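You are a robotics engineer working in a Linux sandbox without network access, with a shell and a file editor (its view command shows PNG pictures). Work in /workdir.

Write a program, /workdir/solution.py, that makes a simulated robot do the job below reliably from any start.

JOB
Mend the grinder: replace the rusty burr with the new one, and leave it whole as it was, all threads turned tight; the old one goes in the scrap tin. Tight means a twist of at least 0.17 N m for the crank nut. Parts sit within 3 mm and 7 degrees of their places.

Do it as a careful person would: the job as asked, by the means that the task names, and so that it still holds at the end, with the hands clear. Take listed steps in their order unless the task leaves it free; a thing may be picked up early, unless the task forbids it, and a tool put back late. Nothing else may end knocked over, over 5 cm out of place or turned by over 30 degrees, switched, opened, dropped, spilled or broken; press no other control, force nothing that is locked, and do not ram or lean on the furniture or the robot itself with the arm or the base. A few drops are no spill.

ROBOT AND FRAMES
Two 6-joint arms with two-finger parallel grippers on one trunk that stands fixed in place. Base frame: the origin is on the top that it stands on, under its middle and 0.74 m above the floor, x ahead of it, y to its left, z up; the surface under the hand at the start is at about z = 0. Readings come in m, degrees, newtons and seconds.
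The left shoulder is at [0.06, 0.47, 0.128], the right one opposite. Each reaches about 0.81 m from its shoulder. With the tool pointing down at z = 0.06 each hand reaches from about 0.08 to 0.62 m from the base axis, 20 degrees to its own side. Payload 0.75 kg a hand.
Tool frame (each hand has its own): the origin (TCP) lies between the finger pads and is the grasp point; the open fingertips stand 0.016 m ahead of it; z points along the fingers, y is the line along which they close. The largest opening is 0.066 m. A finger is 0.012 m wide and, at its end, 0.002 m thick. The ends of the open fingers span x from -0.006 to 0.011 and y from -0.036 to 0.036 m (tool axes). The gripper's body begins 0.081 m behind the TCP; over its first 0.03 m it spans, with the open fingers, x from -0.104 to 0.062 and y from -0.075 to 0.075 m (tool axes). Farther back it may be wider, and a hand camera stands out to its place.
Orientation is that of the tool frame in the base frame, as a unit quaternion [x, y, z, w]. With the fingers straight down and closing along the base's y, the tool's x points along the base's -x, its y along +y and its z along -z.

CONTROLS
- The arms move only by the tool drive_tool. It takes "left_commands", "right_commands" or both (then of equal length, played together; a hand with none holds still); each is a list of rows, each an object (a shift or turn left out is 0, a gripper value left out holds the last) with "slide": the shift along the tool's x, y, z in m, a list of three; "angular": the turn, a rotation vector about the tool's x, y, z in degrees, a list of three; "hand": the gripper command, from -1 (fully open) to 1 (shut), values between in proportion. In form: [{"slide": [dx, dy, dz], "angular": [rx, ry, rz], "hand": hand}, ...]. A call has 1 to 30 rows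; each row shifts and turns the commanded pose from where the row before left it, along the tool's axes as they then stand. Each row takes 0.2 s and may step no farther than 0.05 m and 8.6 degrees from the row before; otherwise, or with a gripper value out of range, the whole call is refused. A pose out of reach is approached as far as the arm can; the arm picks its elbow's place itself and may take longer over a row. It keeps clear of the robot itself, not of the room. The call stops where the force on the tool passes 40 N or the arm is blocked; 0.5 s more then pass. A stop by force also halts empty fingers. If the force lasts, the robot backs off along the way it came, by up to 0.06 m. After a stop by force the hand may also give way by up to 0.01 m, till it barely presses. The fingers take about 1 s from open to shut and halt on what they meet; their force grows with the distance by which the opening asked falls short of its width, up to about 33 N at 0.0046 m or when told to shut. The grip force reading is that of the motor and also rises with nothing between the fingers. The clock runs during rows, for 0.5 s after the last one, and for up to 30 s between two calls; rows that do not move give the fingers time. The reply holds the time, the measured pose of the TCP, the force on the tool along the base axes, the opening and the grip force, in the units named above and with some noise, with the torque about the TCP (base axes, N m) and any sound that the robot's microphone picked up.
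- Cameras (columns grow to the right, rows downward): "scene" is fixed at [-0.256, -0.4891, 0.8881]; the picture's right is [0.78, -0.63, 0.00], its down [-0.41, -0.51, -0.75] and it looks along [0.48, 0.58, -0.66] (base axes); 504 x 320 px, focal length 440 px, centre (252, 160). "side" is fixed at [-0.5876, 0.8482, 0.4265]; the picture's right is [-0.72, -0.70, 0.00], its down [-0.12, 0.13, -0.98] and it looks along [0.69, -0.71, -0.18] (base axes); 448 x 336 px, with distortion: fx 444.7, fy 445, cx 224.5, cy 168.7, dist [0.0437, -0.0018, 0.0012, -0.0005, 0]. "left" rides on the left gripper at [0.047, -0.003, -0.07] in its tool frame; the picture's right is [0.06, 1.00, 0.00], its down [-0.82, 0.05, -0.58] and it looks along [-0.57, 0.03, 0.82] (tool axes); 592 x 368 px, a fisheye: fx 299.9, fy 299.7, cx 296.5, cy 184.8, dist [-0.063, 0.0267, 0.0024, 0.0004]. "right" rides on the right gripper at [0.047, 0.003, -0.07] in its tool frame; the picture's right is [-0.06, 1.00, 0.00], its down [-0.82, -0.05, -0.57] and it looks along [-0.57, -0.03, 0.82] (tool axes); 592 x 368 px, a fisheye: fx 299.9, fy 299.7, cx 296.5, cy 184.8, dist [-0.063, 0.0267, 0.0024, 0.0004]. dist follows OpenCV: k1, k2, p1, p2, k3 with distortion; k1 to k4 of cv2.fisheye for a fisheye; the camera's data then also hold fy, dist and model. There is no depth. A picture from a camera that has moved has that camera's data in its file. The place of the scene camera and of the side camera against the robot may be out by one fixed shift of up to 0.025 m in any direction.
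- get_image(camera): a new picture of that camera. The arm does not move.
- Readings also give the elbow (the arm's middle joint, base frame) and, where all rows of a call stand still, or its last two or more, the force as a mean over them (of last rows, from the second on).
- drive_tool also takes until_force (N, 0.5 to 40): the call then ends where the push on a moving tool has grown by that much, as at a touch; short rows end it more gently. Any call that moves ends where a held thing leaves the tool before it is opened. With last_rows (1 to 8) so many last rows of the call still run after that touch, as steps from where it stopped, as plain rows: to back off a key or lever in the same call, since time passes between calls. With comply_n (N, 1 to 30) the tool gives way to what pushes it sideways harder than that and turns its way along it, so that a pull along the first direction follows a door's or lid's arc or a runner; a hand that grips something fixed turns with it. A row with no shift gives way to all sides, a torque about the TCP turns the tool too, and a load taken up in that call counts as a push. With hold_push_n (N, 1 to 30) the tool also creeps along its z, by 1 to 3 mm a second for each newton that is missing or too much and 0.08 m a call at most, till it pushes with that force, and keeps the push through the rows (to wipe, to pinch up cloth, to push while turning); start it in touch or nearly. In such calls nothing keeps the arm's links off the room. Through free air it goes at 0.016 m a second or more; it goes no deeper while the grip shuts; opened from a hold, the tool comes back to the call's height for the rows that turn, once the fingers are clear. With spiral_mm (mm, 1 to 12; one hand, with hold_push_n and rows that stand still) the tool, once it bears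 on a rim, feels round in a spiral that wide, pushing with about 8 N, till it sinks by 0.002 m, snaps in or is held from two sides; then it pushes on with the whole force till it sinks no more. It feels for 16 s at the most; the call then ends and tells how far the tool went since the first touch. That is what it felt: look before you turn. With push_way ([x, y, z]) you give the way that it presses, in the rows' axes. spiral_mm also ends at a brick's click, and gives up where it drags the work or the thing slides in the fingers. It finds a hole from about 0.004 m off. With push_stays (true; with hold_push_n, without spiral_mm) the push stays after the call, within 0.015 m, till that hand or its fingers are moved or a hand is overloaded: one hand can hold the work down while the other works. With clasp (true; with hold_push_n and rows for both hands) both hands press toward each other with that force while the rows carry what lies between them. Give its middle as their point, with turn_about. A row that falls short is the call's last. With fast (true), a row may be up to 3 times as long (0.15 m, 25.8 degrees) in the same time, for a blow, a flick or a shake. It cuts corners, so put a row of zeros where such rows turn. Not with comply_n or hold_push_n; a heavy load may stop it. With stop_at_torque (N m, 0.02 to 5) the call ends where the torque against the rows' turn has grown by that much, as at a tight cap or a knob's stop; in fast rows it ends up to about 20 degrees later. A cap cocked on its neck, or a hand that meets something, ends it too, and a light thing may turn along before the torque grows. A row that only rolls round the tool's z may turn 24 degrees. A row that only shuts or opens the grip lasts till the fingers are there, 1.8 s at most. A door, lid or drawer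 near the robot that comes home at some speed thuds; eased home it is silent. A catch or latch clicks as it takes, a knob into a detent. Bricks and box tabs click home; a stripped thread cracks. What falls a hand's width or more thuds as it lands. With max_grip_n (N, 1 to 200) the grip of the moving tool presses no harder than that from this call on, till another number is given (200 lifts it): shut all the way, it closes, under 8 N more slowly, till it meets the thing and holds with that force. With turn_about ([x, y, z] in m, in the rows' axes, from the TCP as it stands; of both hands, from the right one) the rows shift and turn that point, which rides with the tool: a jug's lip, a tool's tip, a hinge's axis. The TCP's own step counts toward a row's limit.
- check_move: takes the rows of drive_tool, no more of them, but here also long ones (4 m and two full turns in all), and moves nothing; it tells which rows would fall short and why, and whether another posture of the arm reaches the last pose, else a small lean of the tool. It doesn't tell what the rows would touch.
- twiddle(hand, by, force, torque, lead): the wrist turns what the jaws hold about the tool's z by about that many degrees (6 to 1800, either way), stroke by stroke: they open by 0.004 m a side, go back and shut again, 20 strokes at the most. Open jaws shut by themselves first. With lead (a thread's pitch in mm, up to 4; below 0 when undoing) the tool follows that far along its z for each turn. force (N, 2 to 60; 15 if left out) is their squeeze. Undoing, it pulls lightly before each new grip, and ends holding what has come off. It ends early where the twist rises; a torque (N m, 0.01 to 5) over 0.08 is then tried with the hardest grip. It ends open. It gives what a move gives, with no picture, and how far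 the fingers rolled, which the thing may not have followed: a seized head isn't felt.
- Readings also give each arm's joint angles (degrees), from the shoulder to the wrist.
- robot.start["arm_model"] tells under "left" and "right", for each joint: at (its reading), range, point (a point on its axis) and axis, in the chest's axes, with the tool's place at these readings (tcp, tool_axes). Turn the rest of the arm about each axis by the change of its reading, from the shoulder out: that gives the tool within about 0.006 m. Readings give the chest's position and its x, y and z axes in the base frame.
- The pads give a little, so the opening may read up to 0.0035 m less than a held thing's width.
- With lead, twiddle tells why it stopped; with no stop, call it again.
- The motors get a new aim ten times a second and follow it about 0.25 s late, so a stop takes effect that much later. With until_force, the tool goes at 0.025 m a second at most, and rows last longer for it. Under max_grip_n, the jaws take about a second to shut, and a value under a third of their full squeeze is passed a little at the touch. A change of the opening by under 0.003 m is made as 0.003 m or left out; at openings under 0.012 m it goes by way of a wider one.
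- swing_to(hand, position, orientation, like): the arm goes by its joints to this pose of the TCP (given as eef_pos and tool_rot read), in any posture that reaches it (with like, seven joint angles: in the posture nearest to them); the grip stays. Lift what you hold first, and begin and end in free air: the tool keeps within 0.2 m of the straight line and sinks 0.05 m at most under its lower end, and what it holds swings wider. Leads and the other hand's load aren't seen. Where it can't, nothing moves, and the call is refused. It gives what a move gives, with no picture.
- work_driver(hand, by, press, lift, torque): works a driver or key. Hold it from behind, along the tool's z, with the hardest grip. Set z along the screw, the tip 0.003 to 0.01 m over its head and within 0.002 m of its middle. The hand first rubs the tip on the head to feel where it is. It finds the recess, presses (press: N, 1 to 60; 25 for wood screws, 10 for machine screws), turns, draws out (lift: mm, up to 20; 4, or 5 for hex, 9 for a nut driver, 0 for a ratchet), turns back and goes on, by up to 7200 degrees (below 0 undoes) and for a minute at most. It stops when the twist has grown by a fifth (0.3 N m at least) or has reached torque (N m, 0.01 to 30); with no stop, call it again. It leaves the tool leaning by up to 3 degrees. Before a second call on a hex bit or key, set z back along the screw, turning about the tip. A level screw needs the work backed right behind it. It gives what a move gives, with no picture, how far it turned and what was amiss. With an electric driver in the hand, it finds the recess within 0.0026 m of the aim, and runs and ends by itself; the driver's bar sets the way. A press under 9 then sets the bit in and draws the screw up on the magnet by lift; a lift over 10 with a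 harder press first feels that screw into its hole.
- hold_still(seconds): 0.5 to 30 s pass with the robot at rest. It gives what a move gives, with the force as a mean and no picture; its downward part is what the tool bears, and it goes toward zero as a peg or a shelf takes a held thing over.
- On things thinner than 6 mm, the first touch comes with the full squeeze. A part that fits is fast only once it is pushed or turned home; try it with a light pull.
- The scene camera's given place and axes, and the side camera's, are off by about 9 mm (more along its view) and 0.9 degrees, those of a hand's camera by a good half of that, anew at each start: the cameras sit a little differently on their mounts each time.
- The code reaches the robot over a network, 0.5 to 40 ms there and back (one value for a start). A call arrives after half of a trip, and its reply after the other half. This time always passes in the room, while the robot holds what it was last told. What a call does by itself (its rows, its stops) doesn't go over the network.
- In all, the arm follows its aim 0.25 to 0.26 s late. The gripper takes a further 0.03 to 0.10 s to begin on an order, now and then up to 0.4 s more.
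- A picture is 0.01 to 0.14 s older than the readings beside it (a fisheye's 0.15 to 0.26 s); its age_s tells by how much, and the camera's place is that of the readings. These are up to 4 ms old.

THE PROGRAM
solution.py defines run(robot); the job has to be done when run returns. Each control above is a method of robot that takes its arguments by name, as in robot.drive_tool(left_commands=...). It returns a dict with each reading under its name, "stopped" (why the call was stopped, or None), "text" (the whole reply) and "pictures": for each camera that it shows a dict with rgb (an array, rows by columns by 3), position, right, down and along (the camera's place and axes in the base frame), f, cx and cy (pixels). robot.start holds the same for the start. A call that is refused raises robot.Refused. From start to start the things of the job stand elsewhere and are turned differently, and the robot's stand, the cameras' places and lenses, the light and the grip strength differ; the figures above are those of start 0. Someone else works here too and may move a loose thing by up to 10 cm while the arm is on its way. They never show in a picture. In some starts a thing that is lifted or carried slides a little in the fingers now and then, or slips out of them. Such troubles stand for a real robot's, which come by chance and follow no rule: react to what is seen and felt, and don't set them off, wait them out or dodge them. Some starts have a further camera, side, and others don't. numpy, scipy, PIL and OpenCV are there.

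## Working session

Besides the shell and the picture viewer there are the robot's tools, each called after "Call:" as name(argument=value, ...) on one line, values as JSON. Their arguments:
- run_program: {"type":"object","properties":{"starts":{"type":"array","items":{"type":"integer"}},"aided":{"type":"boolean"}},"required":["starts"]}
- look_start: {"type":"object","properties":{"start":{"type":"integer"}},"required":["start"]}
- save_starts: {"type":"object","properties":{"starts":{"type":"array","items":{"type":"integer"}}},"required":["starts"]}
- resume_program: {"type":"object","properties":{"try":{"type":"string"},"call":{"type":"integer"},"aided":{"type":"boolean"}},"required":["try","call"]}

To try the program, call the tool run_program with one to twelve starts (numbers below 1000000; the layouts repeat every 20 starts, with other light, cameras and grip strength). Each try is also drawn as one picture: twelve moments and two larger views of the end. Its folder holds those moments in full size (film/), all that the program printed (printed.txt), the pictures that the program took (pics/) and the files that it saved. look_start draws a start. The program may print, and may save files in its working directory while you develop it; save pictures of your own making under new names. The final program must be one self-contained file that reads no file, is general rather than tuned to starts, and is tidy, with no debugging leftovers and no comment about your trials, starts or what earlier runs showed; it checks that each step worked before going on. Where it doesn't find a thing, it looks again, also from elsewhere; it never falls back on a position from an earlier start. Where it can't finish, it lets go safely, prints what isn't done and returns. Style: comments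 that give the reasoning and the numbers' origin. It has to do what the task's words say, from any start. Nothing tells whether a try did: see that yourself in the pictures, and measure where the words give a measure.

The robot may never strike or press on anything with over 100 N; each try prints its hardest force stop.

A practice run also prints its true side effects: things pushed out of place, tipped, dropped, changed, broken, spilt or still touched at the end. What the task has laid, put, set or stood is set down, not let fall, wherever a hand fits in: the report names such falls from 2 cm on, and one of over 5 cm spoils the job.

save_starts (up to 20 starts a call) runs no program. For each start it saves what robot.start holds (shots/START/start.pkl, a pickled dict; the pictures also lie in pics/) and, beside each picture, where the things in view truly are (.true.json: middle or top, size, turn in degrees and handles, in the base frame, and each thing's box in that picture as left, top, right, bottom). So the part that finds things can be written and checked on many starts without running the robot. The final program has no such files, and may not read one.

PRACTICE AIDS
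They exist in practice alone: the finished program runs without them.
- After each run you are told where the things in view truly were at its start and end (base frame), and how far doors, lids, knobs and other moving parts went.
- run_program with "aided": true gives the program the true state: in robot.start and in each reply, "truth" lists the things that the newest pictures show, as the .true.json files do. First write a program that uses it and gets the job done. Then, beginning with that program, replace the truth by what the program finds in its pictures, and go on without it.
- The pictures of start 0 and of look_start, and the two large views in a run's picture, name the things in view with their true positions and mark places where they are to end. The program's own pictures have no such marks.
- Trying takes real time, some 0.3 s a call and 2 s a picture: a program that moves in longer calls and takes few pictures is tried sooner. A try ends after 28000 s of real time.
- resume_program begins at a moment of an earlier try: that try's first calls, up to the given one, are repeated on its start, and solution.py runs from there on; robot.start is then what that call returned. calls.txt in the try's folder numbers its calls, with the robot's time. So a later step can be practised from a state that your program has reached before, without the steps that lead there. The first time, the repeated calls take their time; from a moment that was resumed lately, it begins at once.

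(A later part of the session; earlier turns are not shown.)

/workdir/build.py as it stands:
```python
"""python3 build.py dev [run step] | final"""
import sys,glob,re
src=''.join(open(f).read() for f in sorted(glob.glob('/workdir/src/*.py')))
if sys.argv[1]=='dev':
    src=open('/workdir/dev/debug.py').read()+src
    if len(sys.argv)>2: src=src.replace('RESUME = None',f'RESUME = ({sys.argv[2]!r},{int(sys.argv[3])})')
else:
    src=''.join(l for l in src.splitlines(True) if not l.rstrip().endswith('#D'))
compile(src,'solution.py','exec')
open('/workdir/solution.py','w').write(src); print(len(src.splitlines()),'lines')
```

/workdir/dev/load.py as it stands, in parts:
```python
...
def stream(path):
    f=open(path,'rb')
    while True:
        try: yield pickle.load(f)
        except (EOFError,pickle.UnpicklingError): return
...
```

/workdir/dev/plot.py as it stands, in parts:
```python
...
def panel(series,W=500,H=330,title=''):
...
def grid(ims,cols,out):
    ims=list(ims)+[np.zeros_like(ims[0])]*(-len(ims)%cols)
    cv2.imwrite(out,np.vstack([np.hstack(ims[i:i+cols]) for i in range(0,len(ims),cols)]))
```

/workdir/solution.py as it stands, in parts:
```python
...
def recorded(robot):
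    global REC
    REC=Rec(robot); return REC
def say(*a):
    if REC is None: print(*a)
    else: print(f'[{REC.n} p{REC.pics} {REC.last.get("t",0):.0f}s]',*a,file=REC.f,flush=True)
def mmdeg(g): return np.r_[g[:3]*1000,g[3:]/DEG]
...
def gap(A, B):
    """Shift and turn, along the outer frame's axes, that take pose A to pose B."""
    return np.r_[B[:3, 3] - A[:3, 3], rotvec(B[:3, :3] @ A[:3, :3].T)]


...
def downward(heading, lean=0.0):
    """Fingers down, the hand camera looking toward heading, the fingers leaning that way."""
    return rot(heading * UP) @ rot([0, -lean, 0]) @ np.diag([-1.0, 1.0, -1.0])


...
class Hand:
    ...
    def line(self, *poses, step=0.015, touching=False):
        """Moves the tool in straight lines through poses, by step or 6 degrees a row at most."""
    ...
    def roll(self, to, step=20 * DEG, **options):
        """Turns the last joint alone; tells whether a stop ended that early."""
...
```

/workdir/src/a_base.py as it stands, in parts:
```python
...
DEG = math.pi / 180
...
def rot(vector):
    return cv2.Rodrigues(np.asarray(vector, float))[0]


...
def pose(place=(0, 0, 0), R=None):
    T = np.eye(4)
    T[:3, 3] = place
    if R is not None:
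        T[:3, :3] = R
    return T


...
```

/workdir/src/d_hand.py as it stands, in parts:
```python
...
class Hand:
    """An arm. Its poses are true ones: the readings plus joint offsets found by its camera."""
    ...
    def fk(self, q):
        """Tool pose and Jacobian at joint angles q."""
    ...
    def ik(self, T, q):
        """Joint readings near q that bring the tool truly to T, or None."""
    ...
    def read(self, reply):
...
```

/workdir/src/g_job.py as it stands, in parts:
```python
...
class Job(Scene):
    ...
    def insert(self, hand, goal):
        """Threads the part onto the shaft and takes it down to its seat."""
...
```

```bash
cd /workdir && cat dev/plot.py && cat > dev/lag.py <<'EOF'
import sys; sys.path.insert(0,'/workdir/dev')
from load import *
def history(run,side='left'):
    L=stream(f'/workdir/runs/{run}/log.pkl'); _,_,st=next(L)
    class R: start=st
    h=Hand(R,side); out=[]; C=h.fk(h.q)[0]; cmd=h.q.copy(); n=0
    for name,k,r in L:
        n+=1
        if side+'_eef_pos' not in r: continue
        q0=h.q.copy(); h.read(r); rows=k.get(side+'_commands',[])
        c0=cmd.copy()
        for row in rows:
            C=C@pose(row.get('slide',(0,0,0)),rot(np.array(row.get('angular',(0,0,0)))*DEG))
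            cmd=h.ik(C,cmd)
        if r.get('stopped'): cmd=h.q.copy(); C=h.fk(cmd)[0]
        out.append(dict(n=n,name=name,rows=len(rows),q=h.q.copy(),dq=h.q-q0,cmd=cmd.copy(),dc=cmd-c0,w=h.width,t=r['t'],stop=bool(r.get('stopped')),f=h.force,tq=np.array(r[side+'_ft_torque'])))
    return h,out
if __name__=='__main__':
    h,H=history(sys.argv[1]); a,b=int(sys.argv[2]),int(sys.argv[3])
    for e in H:
        if a<=e['n']<=b: print(e['n'],e['name'][:5],f"{e['rows']:2d}",'dc',' '.join(f'{x:6.2f}' for x in e['dc']/DEG),'| dq',' '.join(f'{x:6.2f}' for x in e['dq']/DEG),'| lag',' '.join(f'{x:5.2f}' for x in (e['cmd']-e['q'])/DEG),f"w{e['w']*1000:.0f}")
EOF
python3 dev/lag.py 016_start4 255 336
```

```text
import cv2,numpy as np
def panel(series,W=500,H=330,title=''):
    im=np.full((H,W,3),255,np.uint8)
    X=np.concatenate([np.asarray(s[0],float) for s in series]);Y=np.concatenate([np.asarray(s[1],float) for s in series])
    x0,x1,y0,y1=X.min(),X.max()+1e-9,Y.min(),Y.max()+1e-9
    f=lambda x,y:(int(45+(x-x0)/(x1-x0)*(W-55)),int(H-25-(y-y0)/(y1-y0)*(H-50)))
    for t in np.linspace(0,1,5):
        y=y0+t*(y1-y0);x=x0+t*(x1-x0)
        cv2.line(im,f(x0,y),f(x1,y),(220,220,220));cv2.line(im,f(x,y0),f(x,y1),(220,220,220))
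        cv2.putText(im,f'{y:.2f}',(0,f(x0,y)[1]),0,0.38,(0,0,0));cv2.putText(im,f'{x:.2f}',(f(x,y0)[0]-25,H-8),0,0.38,(0,0,0))
    C=[(255,0,0),(0,0,255),(0,150,0),(0,150,255),(200,0,200),(100,100,0),(0,0,0)]
    for k,s in enumerate(series):
        P=[f(x,y) for x,y in zip(s[0],s[1])]
        for i,p in enumerate(P):
            cv2.circle(im,p,2,C[k%7],-1)
            if i and len(s)>2 and s[2]: cv2.line(im,P[i-1],p,C[k%7])
    cv2.putText(im,title,(50,14),0,0.45,(0,0,0)); return im
def grid(ims,cols,out):
    ims=list(ims)+[np.zeros_like(ims[0])]*(-len(ims)%cols)
    cv2.imwrite(out,np.vstack([np.hstack(ims[i:i+cols]) for i in range(0,len(ims),cols)]))
fingers left 1.0 [-0.11  0.61  0.25  0.1   0.08 -0.2 ]
255 drive  5 dc  -0.00  -2.46  -2.80   0.00   4.22  -0.00 | dq  -0.01  -2.11  -1.46  -0.11   4.22  -0.01 | lag  0.24 -0.99 -1.27  0.82  0.10 -0.26 w22
256 drive  1 dc   0.10  -0.09  -0.45   0.00  -0.33  -0.00 | dq   0.10  -0.12  -0.84  -0.01   0.19   0.09 | lag  0.24 -0.96 -0.89  0.83 -0.42 -0.34 w22
257 hold_  0 dc   0.00   0.00   0.00   0.00   0.00   0.00 | dq   0.01   0.00  -0.06   0.02   0.00   0.03 | lag  0.24 -0.96 -0.82  0.81 -0.43 -0.37 w22
259 drive 28 dc  30.94  24.09 -68.97   5.00  47.68 -20.57 | dq  31.38  23.45 -68.29   4.79  47.35 -20.52 | lag -0.20 -0.33 -1.50  1.02 -0.09 -0.42 w22
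260 drive  5 dc   1.15   0.17   6.12   0.50  -7.35  -2.95 | dq   1.08   1.92   4.78   0.47  -7.14  -2.68 | lag -0.12 -2.08 -0.16  1.05 -0.30 -0.69 w22
261 hold_  0 dc   0.00   0.00   0.00   0.00   0.00   0.00 | dq  -0.00  -0.09   0.12   0.02  -0.11  -0.00 | lag -0.12 -1.99 -0.27  1.04 -0.20 -0.69 w22
263 drive  1 dc  -0.51  -0.58   0.41  -0.41  -0.17  -0.39 | dq  -0.26  -0.35   0.24  -0.05  -0.12  -0.81 | lag -0.38 -2.22 -0.11  0.68 -0.25 -0.27 w22
264 drive  1 dc   0.29  -0.32   0.34   0.00  -0.17   0.46 | dq   0.01  -0.25  -0.00  -0.11   0.17   0.00 | lag -0.10 -2.29  0.24  0.79 -0.59  0.18 w22
265 drive  1 dc   0.05  -0.12   0.42   0.25  -0.40   0.32 | dq  -0.01  -0.50   1.00  -0.01  -0.87   0.41 | lag -0.04 -1.91 -0.35  1.05 -0.12  0.09 w22
266 drive  1 dc   0.03   1.30   0.00   0.15  -0.25  -0.00 | dq  -0.02  -0.01   0.12   0.10  -0.09  -0.01 | lag  0.01 -0.59 -0.47  1.10 -0.28  0.09 w22
267 drive  1 dc   0.04   0.05  -0.62   0.07  -0.09   0.00 | dq   0.01   0.01   0.01   0.30  -0.10  -0.04 | lag  0.04 -0.55 -1.11  0.88 -0.26  0.14 w22
268 drive  1 dc  -0.00   0.06  -0.08  -0.21   0.00   0.00 | dq   0.00  -0.00   0.03  -0.02  -0.48   0.02 | lag  0.03 -0.49 -1.22  0.68  0.22  0.12 w22
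269 drive  1 dc   0.00   0.09  -0.17  -0.18   0.57  -0.00 | dq  -0.02   0.03  -0.04  -0.20   0.45  -0.00 | lag  0.05 -0.43 -1.34  0.70  0.34  0.12 w22
270 drive  1 dc   0.04   0.10  -0.21  -0.00   0.21  -0.00 | dq   0.01  -0.00   0.00   0.00   0.00   0.00 | lag  0.08 -0.33 -1.56  0.69  0.54  0.12 w22
271 drive  1 dc   0.04   0.20   0.00  -0.00  -0.00   0.00 | dq  -0.00   0.06  -0.08  -0.20   0.66   0.00 | lag  0.12 -0.19 -1.48  0.89 -0.12  0.11 w22
272 drive  1 dc   0.07   0.45  -0.13   0.18  -0.44  -0.00 | dq   0.20   0.67  -0.41  -0.08  -0.04   0.13 | lag -0.01 -0.40 -1.20  1.15 -0.52 -0.01 w22
273 drive  1 dc  -0.54   0.05   0.93  -0.00  -0.09   0.00 | dq  -0.02   0.05  -0.03   0.08  -0.43  -0.01 | lag -0.53 -0.41 -0.25  1.08 -0.18 -0.00 w22
274 drive  1 dc  -0.10  -1.12   0.73   0.09  -0.25  -0.60 | dq  -0.13  -0.01   0.41   0.12   0.03  -0.11 | lag -0.50 -1.51  0.08  1.05 -0.45 -0.50 w22
275 drive 13 dc  -0.20   0.40   1.69   0.12  -1.35  -0.41 | dq  -0.26  -0.77   2.11   0.18  -1.61  -0.50 | lag -0.44 -0.35 -0.35  0.98 -0.19 -0.41 w22
276 drive  1 dc   0.41   0.16   0.08   0.26  -0.38  -0.00 | dq   0.01   0.14   0.17   0.31  -0.19  -0.07 | lag -0.05 -0.33 -0.43  0.93 -0.37 -0.34 w22
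277 drive  1 dc   0.11   0.00   0.37  -0.25  -0.50   0.00 | dq   0.02   0.10  -0.01  -0.08  -0.21  -0.02 | lag  0.05 -0.43 -0.05  0.76 -0.67 -0.32 w22
278 drive  1 dc   0.16  -1.07   0.63  -0.20  -0.54   0.00 | dq   0.16  -0.00   0.84  -0.30  -1.10   0.03 | lag  0.05 -1.50 -0.25  0.86 -0.11 -0.35 w22
279 drive  1 dc   0.04  -0.21   0.45  -0.00  -0.23  -0.00 | dq   0.04  -0.04   0.70   0.02  -0.38  -0.02 | lag  0.05 -1.67 -0.50  0.84  0.04 -0.33 w22
280 drive  1 dc   0.00  -0.18   0.25   0.00   0.00   0.00 | dq   0.05  -0.01   0.08  -0.03   0.08   0.01 | lag  0.00 -1.85 -0.34  0.87 -0.04 -0.34 w22
281 drive  1 dc  -0.00  -0.00   0.15  -0.00  -0.38   0.00 | dq   0.00   0.00   0.01  -0.01   0.01  -0.05 | lag  0.00 -1.85 -0.20  0.88 -0.43 -0.29 w22
282 drive  4 dc   0.00  -0.42   4.80   0.26  -4.72  -0.45 | dq   0.00  -0.32   4.80   0.00  -4.80  -0.31 | lag  0.00 -1.95 -0.20  1.13 -0.35 -0.43 w22
283 drive  1 dc  -0.00  -0.10   0.51  -0.00  -0.50   0.00 | dq  -0.00  -0.21   0.57   0.01  -0.41   0.04 | lag  0.00 -1.84 -0.26  1.12 -0.44 -0.47 w22
284 drive  1 dc   0.00  -0.00   0.45   0.00  -0.62  -0.00 | dq   0.01  -0.02   0.34  -0.03  -0.29  -0.05 | lag -0.01 -1.82 -0.15  1.15 -0.77 -0.42 w22
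285 drive  1 dc   0.00  -0.00   0.51   0.00  -0.74  -0.00 | dq  -0.04  -0.17   0.66   0.08  -1.01  -0.17 | lag  0.03 -1.65 -0.30  1.07 -0.50 -0.25 w22
286 drive  1 dc  -0.00   0.95   0.43   0.00  -0.35  -0.00 | dq   0.04   0.01   1.04  -0.08  -1.12   0.02 | lag -0.01 -0.71 -0.91  1.15  0.26 -0.28 w22
287 drive  1 dc   0.00   0.21   0.00   0.06   0.09   0.00 | dq  -0.03   0.01   0.03   0.13   0.15  -0.10 | lag  0.02 -0.51 -0.94  1.07  0.20 -0.17 w22
288 drive  1 dc  -0.00   0.39  -0.00   0.00   0.00  -0.00 | dq   0.03   0.07  -0.12  -0.11   0.28   0.01 | lag -0.01 -0.19 -0.82  1.18 -0.08 -0.19 w22
289 drive 13 dc  -0.72  -0.07   0.94   0.02  -0.49  -0.28 | dq  -0.24  -0.00   0.59   0.39  -0.70  -0.24 | lag -0.49 -0.25 -0.48  0.81  0.13 -0.22 w22
290 drive  1 dc   0.00  -0.57  -0.00  -0.00  -0.14   0.00 | dq   0.01   0.01   0.01   0.00   0.00   0.00 | lag -0.50 -0.83 -0.49  0.81 -0.01 -0.22 w22
291 drive  1 dc   0.00   0.00   0.00   0.00   0.00   0.00 | dq  -0.06  -0.02   0.00  -0.11   0.33  -0.01 | lag -0.44 -0.82 -0.49  0.92 -0.34 -0.21 w46
292 drive  5 dc   0.00  -1.11  -6.30  -0.28   6.07   0.79 | dq  -0.08  -0.61  -5.48  -0.09   5.69   0.32 | lag -0.36 -1.32 -1.31  0.73  0.04  0.27 w46
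293 drive  5 dc   0.54   4.63 -14.52  -4.94  22.15  -0.08 | dq   0.26   3.04 -14.26  -5.03  21.72   0.57 | lag -0.08  0.28 -1.57  0.82  0.47 -0.38 w46
294 hold_  0 dc   0.00   0.00   0.00   0.00   0.00   0.00 | dq   0.00  -0.00  -0.02   0.00  -0.01   0.00 | lag -0.08  0.28 -1.55  0.82  0.47 -0.39 w46
296 drive  1 dc   0.00   0.00   0.00   0.00   0.00   0.00 | dq   0.00   0.37  -0.57  -0.00   0.45  -0.07 | lag -0.09 -0.10 -0.98  0.82  0.02 -0.31 w66
297 drive 16 dc  21.85 -52.59  92.20   0.16 -51.92  23.42 | dq  21.62 -52.67  91.70   0.13 -51.60  23.31 | lag  0.15 -0.01 -0.49  0.85 -0.29 -0.21 w66
298 hold_  0 dc   0.00   0.00   0.00   0.00   0.00   0.00 | dq  -0.00  -0.06   0.04   0.00   0.01  -0.00 | lag  0.15  0.05 -0.53  0.85 -0.30 -0.21 w66
300 drive  6 dc   0.02  16.55  -2.75   0.00 -13.08  -0.00 | dq  -0.03  16.35  -1.93  -0.37 -13.40   0.31 | lag  0.20  0.25 -1.34  1.22  0.03 -0.52 w66
301 hold_  0 dc   0.00   0.00   0.00   0.00   0.00   0.00 | dq   0.00   0.02  -0.06   0.00   0.02  -0.00 | lag  0.20  0.23 -1.28  1.22  0.01 -0.52 w66
303 drive  1 dc   0.00   1.25  -0.39   0.25  -0.85  -0.50 | dq  -0.06   1.31  -0.36   0.00  -0.87  -0.01 | lag  0.25  0.17 -1.30  1.48  0.03 -1.00 w66
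304 drive  1 dc   0.00   0.00   0.00   0.00   0.00   0.00 | dq   0.08   0.17  -0.08  -0.14  -0.27   0.19 | lag  0.17 -0.01 -1.22  1.62  0.30 -1.19 w46
305 drive  4 dc   0.00   3.60   2.89   0.01  -5.48  -0.01 | dq  -0.02   3.21   1.93  -0.18  -4.77   0.12 | lag  0.19  0.38 -0.26  1.80 -0.42 -1.33 w46
306 drive  1 dc   0.08   0.64   0.17   0.58  -0.89  -0.56 | dq  -0.03   0.70   0.20   0.66  -1.11  -0.92 | lag  0.31  0.32 -0.29  1.72 -0.19 -0.97 w46
307 drive  1 dc   0.00   0.00   0.00   0.00   0.00   0.00 | dq   0.01   0.11   0.02   0.02   0.11  -0.09 | lag  0.30  0.21 -0.30  1.70 -0.30 -0.88 w21
308 drive  5 dc  -0.00  -4.82  -2.73   0.00   5.94  -0.00 | dq   0.11  -4.09  -1.72   0.09   5.70   0.10 | lag  0.18 -0.52 -1.32  1.61 -0.06 -0.98 w21
309 hold_  0 dc   0.00   0.00   0.00   0.00   0.00   0.00 | dq   0.03  -0.18  -0.04   0.02   0.18   0.00 | lag  0.15 -0.34 -1.28  1.59 -0.24 -0.98 w21
311 drive 28 dc -22.06  32.36 -80.27   3.94  50.66 -21.28 | dq -21.40  31.46 -79.36   4.52  49.74 -21.90 | lag -0.51  0.56 -2.19  1.01  0.69 -0.37 w21
312 drive  2 dc  -0.36   0.69  -0.47   0.00  -0.91  -0.37 | dq  -0.36   1.79  -2.31   0.07  -0.10  -0.41 | lag -0.51 -0.54 -0.34  0.94 -0.12 -0.32 w21
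313 hold_  0 dc   0.00   0.00   0.00   0.00   0.00   0.00 | dq   0.00   0.01   0.07  -0.00  -0.04  -0.00 | lag -0.51 -0.55 -0.42  0.94 -0.08 -0.32 w21
315 drive  1 dc   0.00   1.04   1.03   0.00  -0.45   0.00 | dq  -0.02   0.38   0.71   0.01  -0.29   0.01 | lag -0.50  0.10 -0.10  0.93 -0.24 -0.33 w21
316 drive  1 dc   0.00  -0.62   0.09   0.00   0.00   0.00 | dq   0.00   0.04   0.00  -0.00   0.19   0.00 | lag -0.50 -0.56 -0.02  0.93 -0.43 -0.33 w21
317 drive  1 dc  -0.00  -0.15   0.00   0.00  -0.08  -0.00 | dq  -0.02  -0.06   0.20  -0.04  -0.08  -0.01 | lag -0.48 -0.66 -0.21  0.97 -0.43 -0.32 w21
318 drive  1 dc  -0.00  -0.18   0.00   0.00  -0.16   0.00 | dq   0.02   0.05   0.12  -0.06  -0.49   0.00 | lag -0.50 -0.88 -0.33  1.03 -0.11 -0.32 w21
319 drive  1 dc   0.00  -0.36   0.14   0.05  -0.00   0.00 | dq  -0.00  -0.01   0.01   0.01   0.11   0.00 | lag -0.50 -1.23 -0.21  1.07 -0.22 -0.32 w21
320 drive  1 dc   0.00  -0.31   0.00   0.00  -0.00  -0.00 | dq  -0.02  -0.05   0.05  -0.02   0.25  -0.00 | lag -0.48 -1.49 -0.26  1.09 -0.47 -0.32 w21
321 drive  1 dc  -0.00  -0.26  -0.00   0.09  -0.21   0.00 | dq  -0.03  -0.08   0.02   0.31  -0.17  -0.08 | lag -0.45 -1.67 -0.28  0.88 -0.51 -0.24 w21
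322 drive  1 dc   0.00  -0.18   0.00  -0.20  -0.06   0.00 | dq  -0.01  -0.22  -0.01  -0.28  -0.22  -0.00 | lag -0.45 -1.63 -0.27  0.95 -0.35 -0.24 w21
323 drive  1 dc  -0.00   0.00   0.33   0.13  -0.13  -0.00 | dq  -0.00  -0.04   0.16  -0.01  -0.35   0.02 | lag -0.45 -1.59 -0.09  1.10 -0.14 -0.26 w21
324 drive  1 dc   0.00  -0.00   0.60   0.13  -0.16  -0.00 | dq  -0.03  -0.06   0.37   0.20   0.08  -0.01 | lag -0.41 -1.54  0.13  1.03 -0.37 -0.25 w21
325 drive  1 dc   0.42  -0.00   0.67   0.00  -0.62  -0.00 | dq   0.01  -0.26   0.88  -0.04  -0.73  -0.01 | lag -0.00 -1.28 -0.08  1.07 -0.27 -0.24 w21
326 drive  1 dc   0.05   1.72   0.57  -0.00  -0.65  -0.00 | dq  -0.01   0.16   1.01   0.21  -1.07  -0.21 | lag  0.06  0.29 -0.52  0.86  0.16 -0.03 w21
327 drive  1 dc   0.04  -0.75  -0.00  -0.23   0.00   0.26 | dq   0.06   0.12   0.02  -0.10   0.11   0.06 | lag  0.03 -0.58 -0.54  0.73  0.05  0.17 w21
328 drive  1 dc   0.04   0.00   0.28  -0.21  -0.31   0.15 | dq   0.01  -0.02   0.32  -0.07  -0.35   0.00 | lag  0.06 -0.56 -0.59  0.58  0.09  0.31 w21
329 drive  1 dc   0.03   1.01   0.32  -0.16  -0.33  -0.00 | dq   0.11   0.34   0.15  -0.40  -0.29   0.03 | lag -0.03  0.10 -0.41  0.82  0.05  0.28 w21
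330 drive  1 dc   0.00  -0.62   0.28   0.00  -0.09   0.17 | dq   0.03   0.11   0.09  -0.01   0.08   0.38 | lag -0.06 -0.63 -0.23  0.83 -0.12  0.06 w21
331 drive  1 dc  -0.00  -0.31   0.67   0.00  -0.61  -0.53 | dq   0.06  -0.02   0.52  -0.09  -0.45  -0.08 | lag -0.11 -0.92 -0.07  0.93 -0.28 -0.38 w21
332 drive  1 dc  -0.34  -0.33   0.60   0.13  -0.59  -0.00 | dq   0.03   0.00   1.09   0.03  -1.14   0.02 | lag -0.48 -1.25 -0.56  1.02  0.27 -0.40 w21
333 drive  1 dc  -0.15  -0.07   0.36   0.21  -0.41  -0.33 | dq  -0.01  -0.03   0.21  -0.01  -0.18  -0.01 | lag -0.62 -1.29 -0.41  1.24  0.03 -0.73 w21
334 drive  1 dc  -0.14  -0.16   0.76   0.24  -0.63  -0.38 | dq  -0.07   0.01   0.32   0.05  -0.37  -0.22 | lag -0.69 -1.46  0.03  1.43 -0.23 -0.89 w21
335 drive  1 dc  -0.08  -0.26   1.01   0.22  -0.85  -0.21 | dq  -0.21  -0.67   1.18   0.52  -1.26  -0.39 | lag -0.57 -1.05 -0.14  1.12  0.18 -0.71 w21
336 drive  1 dc   0.17   0.69  -0.61  -0.14   0.00   0.42 | dq  -0.04  -0.04   0.07   0.08  -0.09  -0.02 | lag -0.35 -0.33 -0.82  0.90  0.27 -0.26 w21
```

```bash
cd /workdir && for r in 012_start0 013_start0; do echo == $r; grep -B6 -A8 "left the tool" runs/$r/out.txt | cut -c1-200; done; ls runs; python3 - <<'EOF'
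import json,glob,numpy as np
for s in range(20):
    T={}
    for f in glob.glob(f'shots/{s}/pics/*.true.json'):
        for t in json.load(open(f))['things']: T[t['name']]=t
    g=np.array(T['grinder hopper']['centre'][:2]); l=T['leaflet']; y=np.radians(l['yaw']+90)
    foot=np.array(l['centre'][:2])-0.097*np.array([np.cos(y),np.sin(y)])
    print(s,g,'foot',foot.round(3),l['yaw']+90,'d',np.linalg.norm(foot-g).round(3),'burr',T['new burr']['centre'][:2],'tin',T['scrap tin']['top'][:2])
EOF
```

```text
== 012_start0
[195] obs [ 0.1  -0.03  0.62 -0.04  0.15 -0.02] 0.62 167
[197] shut 253.6 [ 0.02  0.14 -1.1   0.    0.29  0.23] -28 0.0637 [ 6.2 -8.4  2.9] None
[200] lift 255.8 [ 0.01  0.25 -5.96 -0.01  0.28  0.23] -28 0.0637 [  0.5   2.1 -19.1] None
[201] truth [('rusty burr', ([0.245, 0.1, 0.108], -90.0, 0))]
[202] lift 257.4 [  0.06   0.11 -12.94   0.4    0.29   0.21] -28 0.0637 [ -0.1  -0.9 -29.4] None
[203] truth [('rusty burr', ([0.245, 0.1, 0.108], -90.0, 0))]
[204] lift 259.9 [ 0.14  1.05 -4.66  0.51  0.2   0.13] -28 0.0097 [-0.5  2.1  0.2] stopped in row 7 (left hand): the held thing left the tool; the commanded pose is now the measured one
[205] truth [('rusty burr', ([0.245, 0.1, 0.108], -90.0, 0))]
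[206] lift 262.3 [  0.21   0.84 -29.53   1.8    0.69  -0.02] -28 0.0099 [-0.9  1.4  0.6] stopped in row 10 (left hand): the force on the tool passed its limit at 45 N (the readings are from after the 
[207] truth [('rusty burr', ([0.245, 0.1, 0.108], -90.0, 0))]
[208] lift 264.7 [  0.31   0.69 -59.48   2.62   0.98  -0.13] -28 0.0097 [0.4 0.3 0.6] stopped in row 9 (left hand): the force on the tool passed its limit at 42 N (the readings are from after the stop
[209] truth [('rusty burr', ([0.245, 0.1, 0.108], -90.0, 0))]
[210] lift 267.1 [  0.33   0.6  -89.47   3.49   1.28  -0.27] -28 0.0097 [ 0.3  1.8 -0.5] stopped in row 9 (left hand): the force on the tool passed its limit at 42 N (the readings are from after the s
[211] truth [('rusty burr', ([0.245, 0.1, 0.108], -90.0, 0))]
[215] above 271.6 [  6.84 166.01 113.21  11.66   3.82   2.  ] -25 0.0103 [ 2.3 -6.1  5. ] stopped in row 3 (left hand): the force on the tool passed its limit at 55 N (the readings are from after the 
== 013_start0
[199] lift 255.2 [ 0.21 -0.36 -0.38  0.51  0.18  0.09] -28 0.0493 [-1.2  1.3 -5.5] 
[200] truth [('rusty burr', ([0.245, 0.1, 0.114], -90.0, 0))]
[201] lift 256.3 [ 0.13 -0.18 -4.34  0.71  0.21  0.07] -28 0.0493 [-0.2 -0.6 -6.1] 
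[202] truth [('rusty burr', ([0.245, 0.1, 0.117], -90.0, 1))]
[203] lift 258.1 [-0.99  0.04 -3.82  0.35  0.29 -0.07] -28 0.0493 [ 1.4 -1.5 -4.8] 
[204] truth [('rusty burr', ([0.244, 0.1, 0.131], -90.0, 0))]
[205] lift 261.4 [ 0.17  0.56  1.06  0.   -0.24 -0.27] -28 0.0097 [-0.3  1.9  0. ] stopped in row 10 (left hand): the held thing left the tool;
[206] truth [('rusty burr', ([0.245, 0.101, 0.108], -88.0, 0))]
002_start0
003_start0
004_start0
004_start4
005_start0
005_start4
006_start0
006_start4
007_start0
008_start0
009_start0
010_start0
011_start0
012_start0
013_start0
014_start0
015_start0
016_start0
016_start4
0 [0.245 0.1  ] foot [0.373 0.025] -7.0 d 0.148 burr [0.186, 0.257] tin [0.239, -0.068]Traceback (most recent call last):
  File "<stdin>", line 8, in <module>
KeyError: 'top'
```

```bash
cd /workdir && python3 dev/lag.py 016_start4 380 388; python3 - <<'EOF'
import sys; sys.path.insert(0,'/workdir/dev')
from lag import *
h,H=history('016_start4')
for e in H:
    if 380<=e['n']<=388 or 497<=e['n']<=540: print(e['n'],e['rows'],round(e['q'][5]/DEG),e['tq'],e['f'],e['w'],e['stop'])
EOF
python3 - <<'EOF'
import json,glob,numpy as np
for s in range(20):
    T={}
    for f in glob.glob(f'/workdir/shots/{s}/pics/*.true.json'):
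        for t in json.load(open(f))['things']: T.setdefault(t['name'],{}).update(t)
    g=np.array(T['grinder hopper']['centre'][:2]); l=T['leaflet']; y=np.radians(l['yaw']+90)
    foot=np.array(l['centre'][:2])-0.097*np.array([np.cos(y),np.sin(y)])
    t=T['scrap tin']
    print(s,g,'foot',foot.round(3),l['yaw']+90,'d',np.linalg.norm(foot-g).round(3),'burr',T['new burr']['centre'][:2],'tin',t.get('top',t.get('centre'))[:2])
EOF
```

```text
fingers left 1.0 [-0.11  0.61  0.25  0.1   0.08 -0.2 ]
380 drive  1 dc   0.00   0.18   0.45   0.12  -0.36   0.00 | dq  -0.01  -0.06   0.11   0.02  -0.09  -0.00 | lag -0.37  0.19  0.15  1.39 -0.37 -0.11 w23
381 drive 26 dc  -0.00   0.00  -0.00  -0.00   0.00 -186.21 | dq  -0.27   0.07   0.01   0.48  -0.50 -185.91 | lag -0.10  0.12  0.14  0.91  0.13 -0.41 w23
382 drive  3 dc   0.00  -0.03   0.14  -0.00  -0.12  -0.00 | dq   0.00  -0.00   0.03   0.00  -0.06   0.00 | lag -0.10  0.10  0.26  0.91  0.07 -0.41 w23
383 drive  1 dc   0.00   0.00   0.00   0.00   0.00   0.00 | dq   0.02  -0.06   0.08  -0.18  -0.04  -0.00 | lag -0.12  0.16  0.18  1.10  0.12 -0.41 w36
384 drive 19 dc   0.00   0.00  -0.00   0.00   0.00 320.00 | dq  -0.00   0.41   0.99   0.31  -0.01 319.32 | lag -0.12 -0.25 -0.81  0.79  0.13  0.27 w36
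385 drive  1 dc   0.00   0.00   0.00   0.00   0.00   0.00 | dq  -0.02  -0.00   0.00  -0.14   0.10  -0.01 | lag -0.10 -0.25 -0.81  0.93  0.02  0.29 w22
386 drive 28 dc   0.04   0.26   0.80  -1.22  -0.06 -30.21 | dq  -0.06   0.01  -0.01  -0.29  -0.03 -29.92 | lag  0.00  0.00  0.00  0.00  0.00  0.00 w21
387 drive  1 dc   0.00   0.00   0.00   0.00   0.00   0.00 | dq   0.01  -0.01   0.02  -0.09   0.04   0.11 | lag -0.01  0.01 -0.02  0.09 -0.04 -0.11 w36
388 drive  7 dc   0.00  -0.00   0.00  -0.00  -0.00 -94.01 | dq   0.01   0.01  -0.00   0.21  -0.21 -93.40 | lag -0.01 -0.00 -0.01 -0.12  0.18 -0.72 w36
fingers left 1.0 [-0.11  0.61  0.25  0.1   0.08 -0.2 ]
380 1 26 [ 0.29 -0.04  0.01] [ 2.6 -8.2 12.9] 0.0232 False
381 26 -160 [ 0.09 -0.03  0.1 ] [ 1.1 -4.5  7.1] 0.0232 False
382 3 -160 [0.23 0.   0.13] [ 3.1 -8.4 11.8] 0.0232 False
383 1 -160 [ 0.    0.05 -0.03] [ 0.6 -3.9  1.9] 0.0362 False
384 19 160 [ 0.12 -0.01 -0.07] [-0.7  1.9 -0.5] 0.0362 False
385 1 160 [-0.12 -0.1   0.  ] [-2.5  6.9  0. ] 0.0215 False
386 28 130 [-0.19 -0.02 -0.13] [ 1.4 -3.7  3.2] 0.0214 True
387 1 130 [-0.14  0.01 -0.04] [-2.7  7.5 -3.7] 0.0362 False
388 7 37 [-0.07 -0.01  0.08] [ 0.2 -1.5  0.4] 0.0362 False
497 1 -6 [-0.22 -0.03  0.03] [-5.  10.6 -6.2] 0.0238 False
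498 22 -159 [-0.13 -0.16  0.12] [-3.7  9.7 -6.3] 0.0239 False
499 3 -159 [-0.07 -0.13  0.06] [-3.1  8.5 -4.4] 0.0239 False
500 1 -159 [-0.04 -0.03  0.09] [-1.9  6.4 -2.2] 0.0359 False
501 18 160 [ 0.11 -0.03 -0.08] [ 0.9 -3.7  3.1] 0.0359 False
502 1 160 [-0.11 -0.07 -0.09] [-2.5  7.8  1. ] 0.0235 False
503 28 -63 [-0.22 -0.21  0.11] [-4.2  9.6  0.3] 0.0232 False
504 14 -159 [0.07 0.   0.14] [ 1.9 -2.4  2.3] 0.0232 False
505 3 -159 [0.1  0.01 0.07] [ 1.8 -2.   2. ] 0.0232 False
506 1 -159 [ 0.06 -0.06  0.06] [-0.9  2.9 -0.2] 0.0362 False
507 18 160 [ 0.09  0.04 -0.08] [-0.2  0.4  0.4] 0.0362 False
508 1 160 [-0.11  0.01 -0.13] [-0.5  4.3 -0.2] 0.0238 False
509 28 -63 [ 0.04 -0.16  0.11] [ 2.  -6.1  5.6] 0.0238 False
510 14 -159 [-0.13 -0.11  0.09] [-1.4  6.6 -0.5] 0.0236 False
511 3 -159 [-0.13 -0.07  0.1 ] [-3.7 11.4 -0.3] 0.0236 False
512 1 -159 [ 0.12 -0.04  0.11] [ 2.3 -6.9  3.4] 0.0356 False
513 18 160 [ 0.04  0.08 -0.1 ] [ 3.4 -5.4  1.9] 0.0356 False
514 1 160 [-0.05 -0.19  0.08] [-2.1  3.9  0.4] 0.0238 False
515 28 -63 [-0.16 -0.31  0.14] [-0.6  1.4  0.4] 0.0238 False
516 14 -159 [-0.15 -0.17  0.16] [-4.  11.6 -3.9] 0.0236 False
517 3 -159 [-0.01 -0.21  0.1 ] [-0.8  1.9  0.8] 0.0236 False
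518 1 -159 [-0.04 -0.07  0.06] [-1.3  3.3 -2.6] 0.0356 False
519 18 160 [-0.02 -0.09 -0.1 ] [-0.3  0.6  0. ] 0.0356 False
520 1 160 [ 0.12 -0.02 -0.09] [ 2.6 -2.2  0.3] 0.0232 False
521 28 -63 [ 0.01 -0.21  0.08] [ 3.6 -8.1  3.9] 0.0232 False
522 14 -159 [ 0.11 -0.12  0.12] [ 1.3 -2.5 -0.8] 0.0232 False
523 3 -159 [ 0.09 -0.1   0.11] [ 0.7 -2.5  0. ] 0.0232 False
524 1 -159 [ 0.05 -0.05  0.14] [ 1.  -2.3  0. ] 0.0362 False
525 18 160 [ 0.06  0.05 -0.1 ] [-1.   3.7 -1.5] 0.0362 False
526 1 160 [0.15 0.22 0.01] [ 3.5 -6.9  2.4] 0.0238 False
527 28 -63 [-0.08 -0.2   0.12] [-2.2  5.6 -0.4] 0.0238 False
528 14 -159 [ 0.16 -0.06  0.13] [ 1.6 -4.7  1.2] 0.0238 False
529 3 -159 [ 0.24 -0.06  0.14] [ 3.6 -7.9  5.4] 0.0238 False
530 1 -159 [ 0.09 -0.03  0.09] [ 2.9 -6.8  3.1] 0.0358 False
531 18 160 [-0.13  0.06 -0.12] [ 1.3 -4.   0.1] 0.0358 False
532 1 160 [ 0.06 -0.12  0.01] [ 0.6 -1.7  0.5] 0.0238 False
533 28 -63 [-0.03 -0.15  0.1 ] [-4.3 10.7 -4.9] 0.0233 False
534 14 -159 [-0.01 -0.02  0.16] [ 2.  -4.7  0.8] 0.0232 False
535 3 -159 [ 0.13 -0.03  0.13] [ 3.5 -8.6  3.3] 0.0232 False
536 1 -159 [ 0.02 -0.06  0.09] [ 2.1 -5.9  1.6] 0.0362 False
537 18 160 [ 0.08  0.07 -0.12] [ 2.3 -6.9  2.2] 0.0362 False
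538 1 160 [-0.15 -0.08 -0.09] [-3.7 10.7 -2.3] 0.0236 False
539 28 43 [-0.19  0.08 -0.27] [0.5 0.  2.1] 0.0233 True
540 1 43 [ 0.04  0.08 -0.09] [ 0.9 -2.1  1. ] 0.0362 False
0 [0.245 0.1  ] foot [0.373 0.025] -7.0 d 0.148 burr [0.186, 0.257] tin [0.239, -0.068]
1 [0.245 0.1  ] foot [0.426 0.096] 10.0 d 0.182 burr [0.094, 0.205] tin [0.185, -0.201]
2 [0.195 0.   ] foot [ 0.44  -0.043] -6.0 d 0.248 burr [0.257, 0.276] tin [0.273, -0.288]
3 [0.195 0.1  ] foot [ 0.305 -0.007] -1.0 d 0.154 burr [0.124, -0.052] tin [0.121, -0.204]
4 [0.245 0.   ] foot [0.454 0.069] -2.0 d 0.22 burr [0.196, 0.165] tin [0.132, -0.24]Traceback (most recent call last):
  File "<stdin>", line 6, in <module>
KeyError: 'leaflet'
```

```bash
cd /workdir && python3 - <<'EOF'
import sys; sys.path.insert(0,'/workdir/dev')
from lag import *
from plot import panel
ims=[]
for run in ('016_start4','016_start0'):
    h,H=history(run)
    for j in range(6):
        ser=[]
        for sg in (1,-1):
            E=[e for e in H if sg*e['dq'][j]>0.4*DEG and sg*e['dc'][j]>0 and not e['stop']]
            ser.append(([e['n'] for e in E],[np.clip((e['cmd']-e['q'])[j]/DEG,-3,3) for e in E]))
        E=[e for e in H if e['stop']]
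        if E: ser.append(([e['n'] for e in E],[0 for e in E]))
        ims.append(panel(ser,W=600,H=250,title=f'{run} joint {j}'))
grid(ims,3,'/workdir/v/a.png')
EOF
```

```text
fingers left 1.0 [-0.11  0.61  0.25  0.1   0.08 -0.2 ]
fingers left 0.9841269841269841 [-1.84  0.22 -1.16 -0.01  0.07 -0.66]
```

View /workdir/v/a.png

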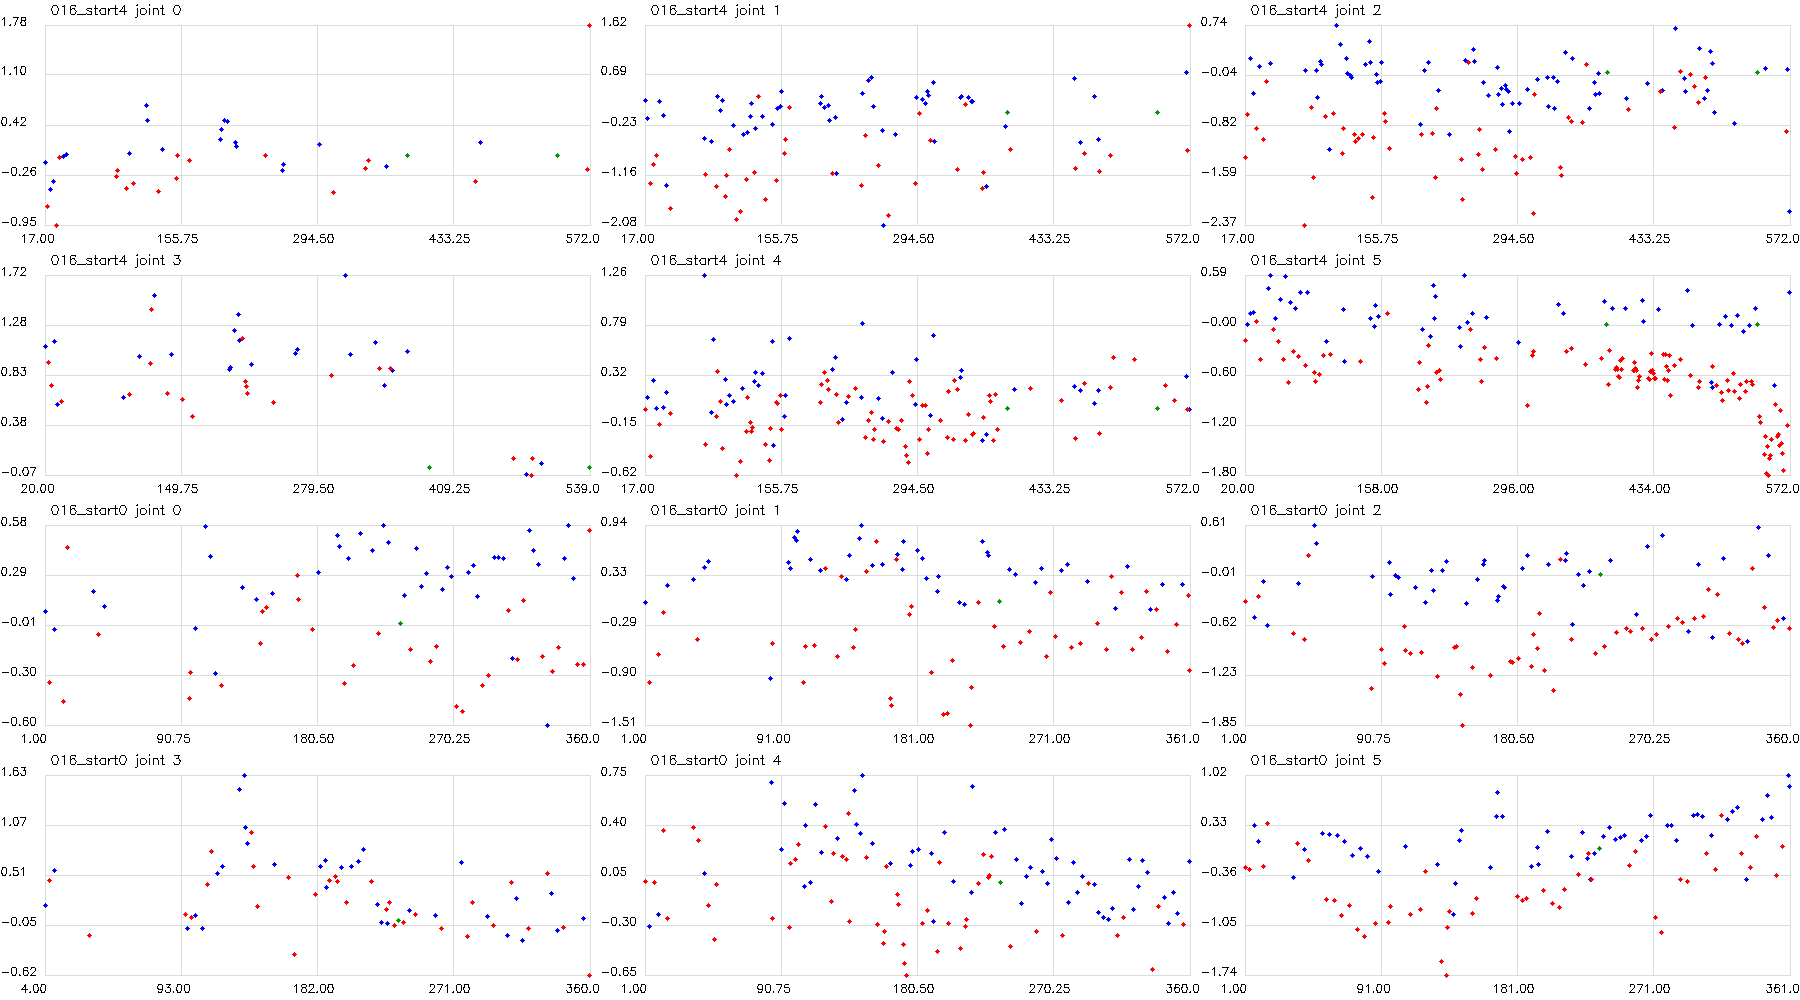

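```bash
cd /workdir && python3 build.py dev >/dev/null && cat >> solution.py <<'EOF'

def run(robot):
    robot = recorded(robot)
    h = Hand(robot, "left")
    def tour():
        A = pose((0.28, 0.40, 0.32), downward(0)); B = pose((0.25, 0.1, 0.33), downward(-1.0)); C = pose((0.2, 0.35, 0.15), downward(-1.2, 0.2))
        for T in (A, B, C, A):
            h.line(T, step=0.02); e = mmdeg(gap(T, h.T)); l0=(h.command-h.q)/DEG
            h.read(robot.hold_still(seconds=0.5)); l1=(h.command-h.q)/DEG
            r=h.command[5]; h.roll(r+60*DEG); h.roll(r)
            say('err', e, 'lag', l0, l1, 'dithered', (h.command - h.q) / DEG, 'sag', h.sag/DEG)
    tour()
    T = h.fk(h.q)[0]
    r = robot.swing_to(hand="left", position=T[:3, 3].tolist(), orientation=Rotation.from_matrix(T[:3, :3]).as_quat().tolist(), like=robot.last["left_joint angles"])
    say(r["text"])
    h.command = h.q.copy(); h.read(r); h.sag[:] = 0
    say('after swing', (h.command - h.q) / DEG)
    tour()
    say(robot.drive_tool(left_commands=[{}])["text"])
    say(robot.check_move(left_commands=[{"slide":[0,0,0.01]}])["text"])
    say(robot.check_move(left_commands=[{"slide":[0.9,0,0.01]}])["text"])
EOF
```

```text
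(no output)
```

Call:
run_program(starts=[4], aided=true)

```text
start 4: the program ran to its end; ended at 58 s after 36 calls; force stops 0; side effects: none; picture: runs/017_start4/film.png
truly, at the start (base frame, m): new burr middle [0.196, 0.165, 0.011], turned -137.0 degrees; grinder hopper middle [0.245, 0.0, 0.138], turned -90.0 degrees; grinder crank middle [0.245, -0.042, 0.189], turned -90.0 degrees; crank nut middle [0.245, 0.0, 0.188], turned -90.0 degrees; rusty burr middle [0.245, 0.0, 0.108], turned -90.0 degrees; scrap tin top [0.132, -0.24, 0.004], turned -128.0 degrees; grinder drawer middle [0.227, 0.0, 0.028], slid to 0.0 (shut 0.0, open 0.065); scrap tin middle [0.132, -0.24, 0.013], turned -128.0 degrees; leaflet middle [0.551, 0.066, 0.133], turned -92.0 degrees
truly, at the end (base frame, m): new burr middle [0.196, 0.165, 0.011], turned -137.0 degrees; grinder hopper middle [0.245, 0.0, 0.138], turned -90.0 degrees; grinder crank middle [0.245, -0.042, 0.189], turned -90.0 degrees; crank nut middle [0.245, 0.0, 0.188], turned -90.0 degrees; rusty burr middle [0.245, 0.0, 0.108], turned -90.0 degrees; scrap tin top [0.132, -0.24, 0.004], turned -128.0 degrees; grinder drawer middle [0.227, 0.0, 0.028], slid to 0.0 (shut 0.0, open 0.065); scrap tin middle [0.132, -0.24, 0.013], turned -128.0 degrees; leaflet middle [0.551, 0.066, 0.133], turned -92.0 degrees
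truly, parts that move: grinder drawer slides from 0 (shut) to 65 (open) mm: 0 at the start, 0 to 0 on the way, 0 at the end
```

```bash
cd /workdir && cat runs/017_start4/out.txt
```

```text
[0 p0 0s] fingers left 1.0 [-0.11  0.61  0.25  0.1   0.08 -0.2 ]
[4 p0 6s] err [-1.01  0.24  0.61 -0.15  0.12 -0.24] lag [ 0.44 -0.51  0.55 -0.02 -0.43  0.6 ] [ 0.36 -0.4   0.37 -0.02 -0.22  0.43] dithered [-0.04 -0.26  0.18  0.27  0.07 -0.22] sag [ 0.07  0.05  0.02 -0.08 -0.11  0.16]
[8 p0 14s] err [-2.1  -3.35 -6.81  1.35 -0.12 -0.03] lag [-0.43 -0.13 -0.71  0.97 -0.03 -0.54] [-0.43 -0.13 -0.62  0.96 -0.02 -0.41] dithered [-0.41 -0.55 -0.03  0.86  0.07 -0.3 ] sag [-0.33 -0.35 -0.09 -0.08 -0.18 -0.05]
[12 p0 22s] err [ 3.23  2.16  1.66  0.11 -1.29  0.4 ] lag [-0.41 -0.41  0.4   0.91  0.12 -0.59] [-0.42 -0.24  0.11  0.83  0.25 -0.48] dithered [-0.14 -0.07  0.03  0.6   0.28 -0.27] sag [-0.22 -0.07 -0.1   0.34  0.08 -0.18]
[16 p0 29s] err [ 0.16  0.21 -1.24 -0.08  0.12 -0.21] lag [-0.37  0.54 -0.85  0.38  0.45  0.43] [-0.34  0.47 -0.74  0.32  0.36  0.33] dithered [-0.19  0.17 -0.37  0.17  0.07 -0.16] sag [-0.14 -0.07 -0.22  0.28  0.16 -0.01]
[17 p0 29s] t: 29.4
left_eef_pos: [0.2813, 0.4, 0.3192]
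left_tool_rot: [-0.005, 1.0, -0.001, -0.005]
left_wrist_force: [1.1, 0.5, 3.2]
left_ft_torque: [0.0, -0.05, 0.01]
left_gripper_width: 0.066
left_gripper_force: 0.1
left_joint angles: [17.3, -21.1, 0.0, 93.7, 0.3, 107.9, 17.9]
left_elbow: [0.0101, 0.486, 0.429]
right_eef_pos: [0.3031, -0.1825, 0.359]
right_tool_rot: [-0.003, 1.0, -0.009, -0.007]
right_wrist_force: [-0.6, -1.0, -0.4]
right_ft_torque: [0.01, 0.03, 0.01]
right_gripper_width: 0.066
right_gripper_force: 0.2
right_joint angles: [49.8, 12.1, 0.0, 48.0, 0.0, 121.2, 49.4]
right_elbow: [0.138, -0.3779, 0.4091]
chest position: [-0.0, 0.0001, 0.128]
chest axes: [[1.0, 0.0, 0.0], [0.0, 1.0, 0.0], [0.0, 0.0, 1.0]]
[17 p0 29s] after swing [ 0.01 -0.11 -0.01  0.02 -0.01 -0.03]
[21 p0 34s] err [ 0.35  0.02 -3.04  0.08  0.79  0.1 ] lag [ 0.48 -0.99  0.21 -0.32 -0.31 -0.25] [ 0.47 -0.88  0.07 -0.32 -0.26 -0.26] dithered [-0.02 -0.61 -0.25  0.01  0.09 -0.44] sag [ 0.    0.   -0.15  0.    0.    0.01]
[25 p0 42s] err [ 1.   -0.52 -9.22  1.34  0.79  0.19] lag [ 0.44  0.07 -1.79  0.01  0.33 -0.36] [ 0.43 -0.16 -1.3   0.03  0.15 -0.36] dithered [ 0.26 -0.63 -0.56  0.    0.28 -0.17] sag [ 0.07 -0.27 -0.72  0.    0.06 -0.04]
[29 p0 50s] err [-0.04 -0.58  1.63 -0.41 -0.5   0.04] lag [-0.35 -0.39 -0.22  0.1   0.02 -0.44] [-0.37 -0.39 -0.28  0.18  0.13 -0.45] dithered [-0.06 -0.26 -0.33 -0.01  0.08 -0.06] sag [ 0.01 -0.02 -0.72 -0.03  0.15 -0.1 ]
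[33 p0 57s] err [ 1.18 -0.4  -3.56  0.11  0.59 -0.1 ] lag [-0.24  0.19 -1.62  0.05  0.55  0.31] [-0.23  0.14 -1.5  -0.02  0.45  0.2 ] dithered [-0.22 -0.14 -1.1   0.05  0.01 -0.41] sag [ 0.04 -0.22 -0.92 -0.06  0.24 -0.03]
[34 p0 58s] t: 57.7
left_eef_pos: [0.2815, 0.3996, 0.3177]
left_tool_rot: [-0.006, 1.0, 0.002, -0.008]
left_wrist_force: [-4.0, 0.5, -4.9]
left_mean force: [-3.74, 0.72, -4.8]
left_ft_torque: [-0.02, -0.1, 0.08]
left_gripper_width: 0.066
left_gripper_force: 0.1
left_joint angles: [17.6, -20.8, 0.0, 93.8, 0.1, 108.0, 18.2]
left_elbow: [0.0109, 0.4851, 0.4301]
right_eef_pos: [0.3035, -0.1822, 0.3585]
right_tool_rot: [-0.003, 1.0, -0.009, -0.007]
right_wrist_force: [-0.3, 0.3, -0.7]
right_mean force: [-0.49, -0.74, -0.3]
right_ft_torque: [-0.03, 0.0, -0.01]
right_gripper_width: 0.066
right_gripper_force: 0.0
right_joint angles: [49.8, 12.2, 0.0, 48.0, 0.0, 121.2, 49.4]
right_elbow: [0.138, -0.3769, 0.4091]
left joints allow a turn about the tool's z of: [190.0, -150.0]
chest position: [-0.0, 0.0001, 0.128]
chest axes: [[1.0, 0.0, 0.0], [0.0, 1.0, 0.0], [0.0, 0.0, 1.0]]
[35 p0 58s] every row is in reach
[36 p0 58s] left hand would fall short: row 1 (row 1: joint 5 at its end (1 is at the shoulder); short by 0.218 m and 0.0 degrees; no clear posture reaches the last pose from here)
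```

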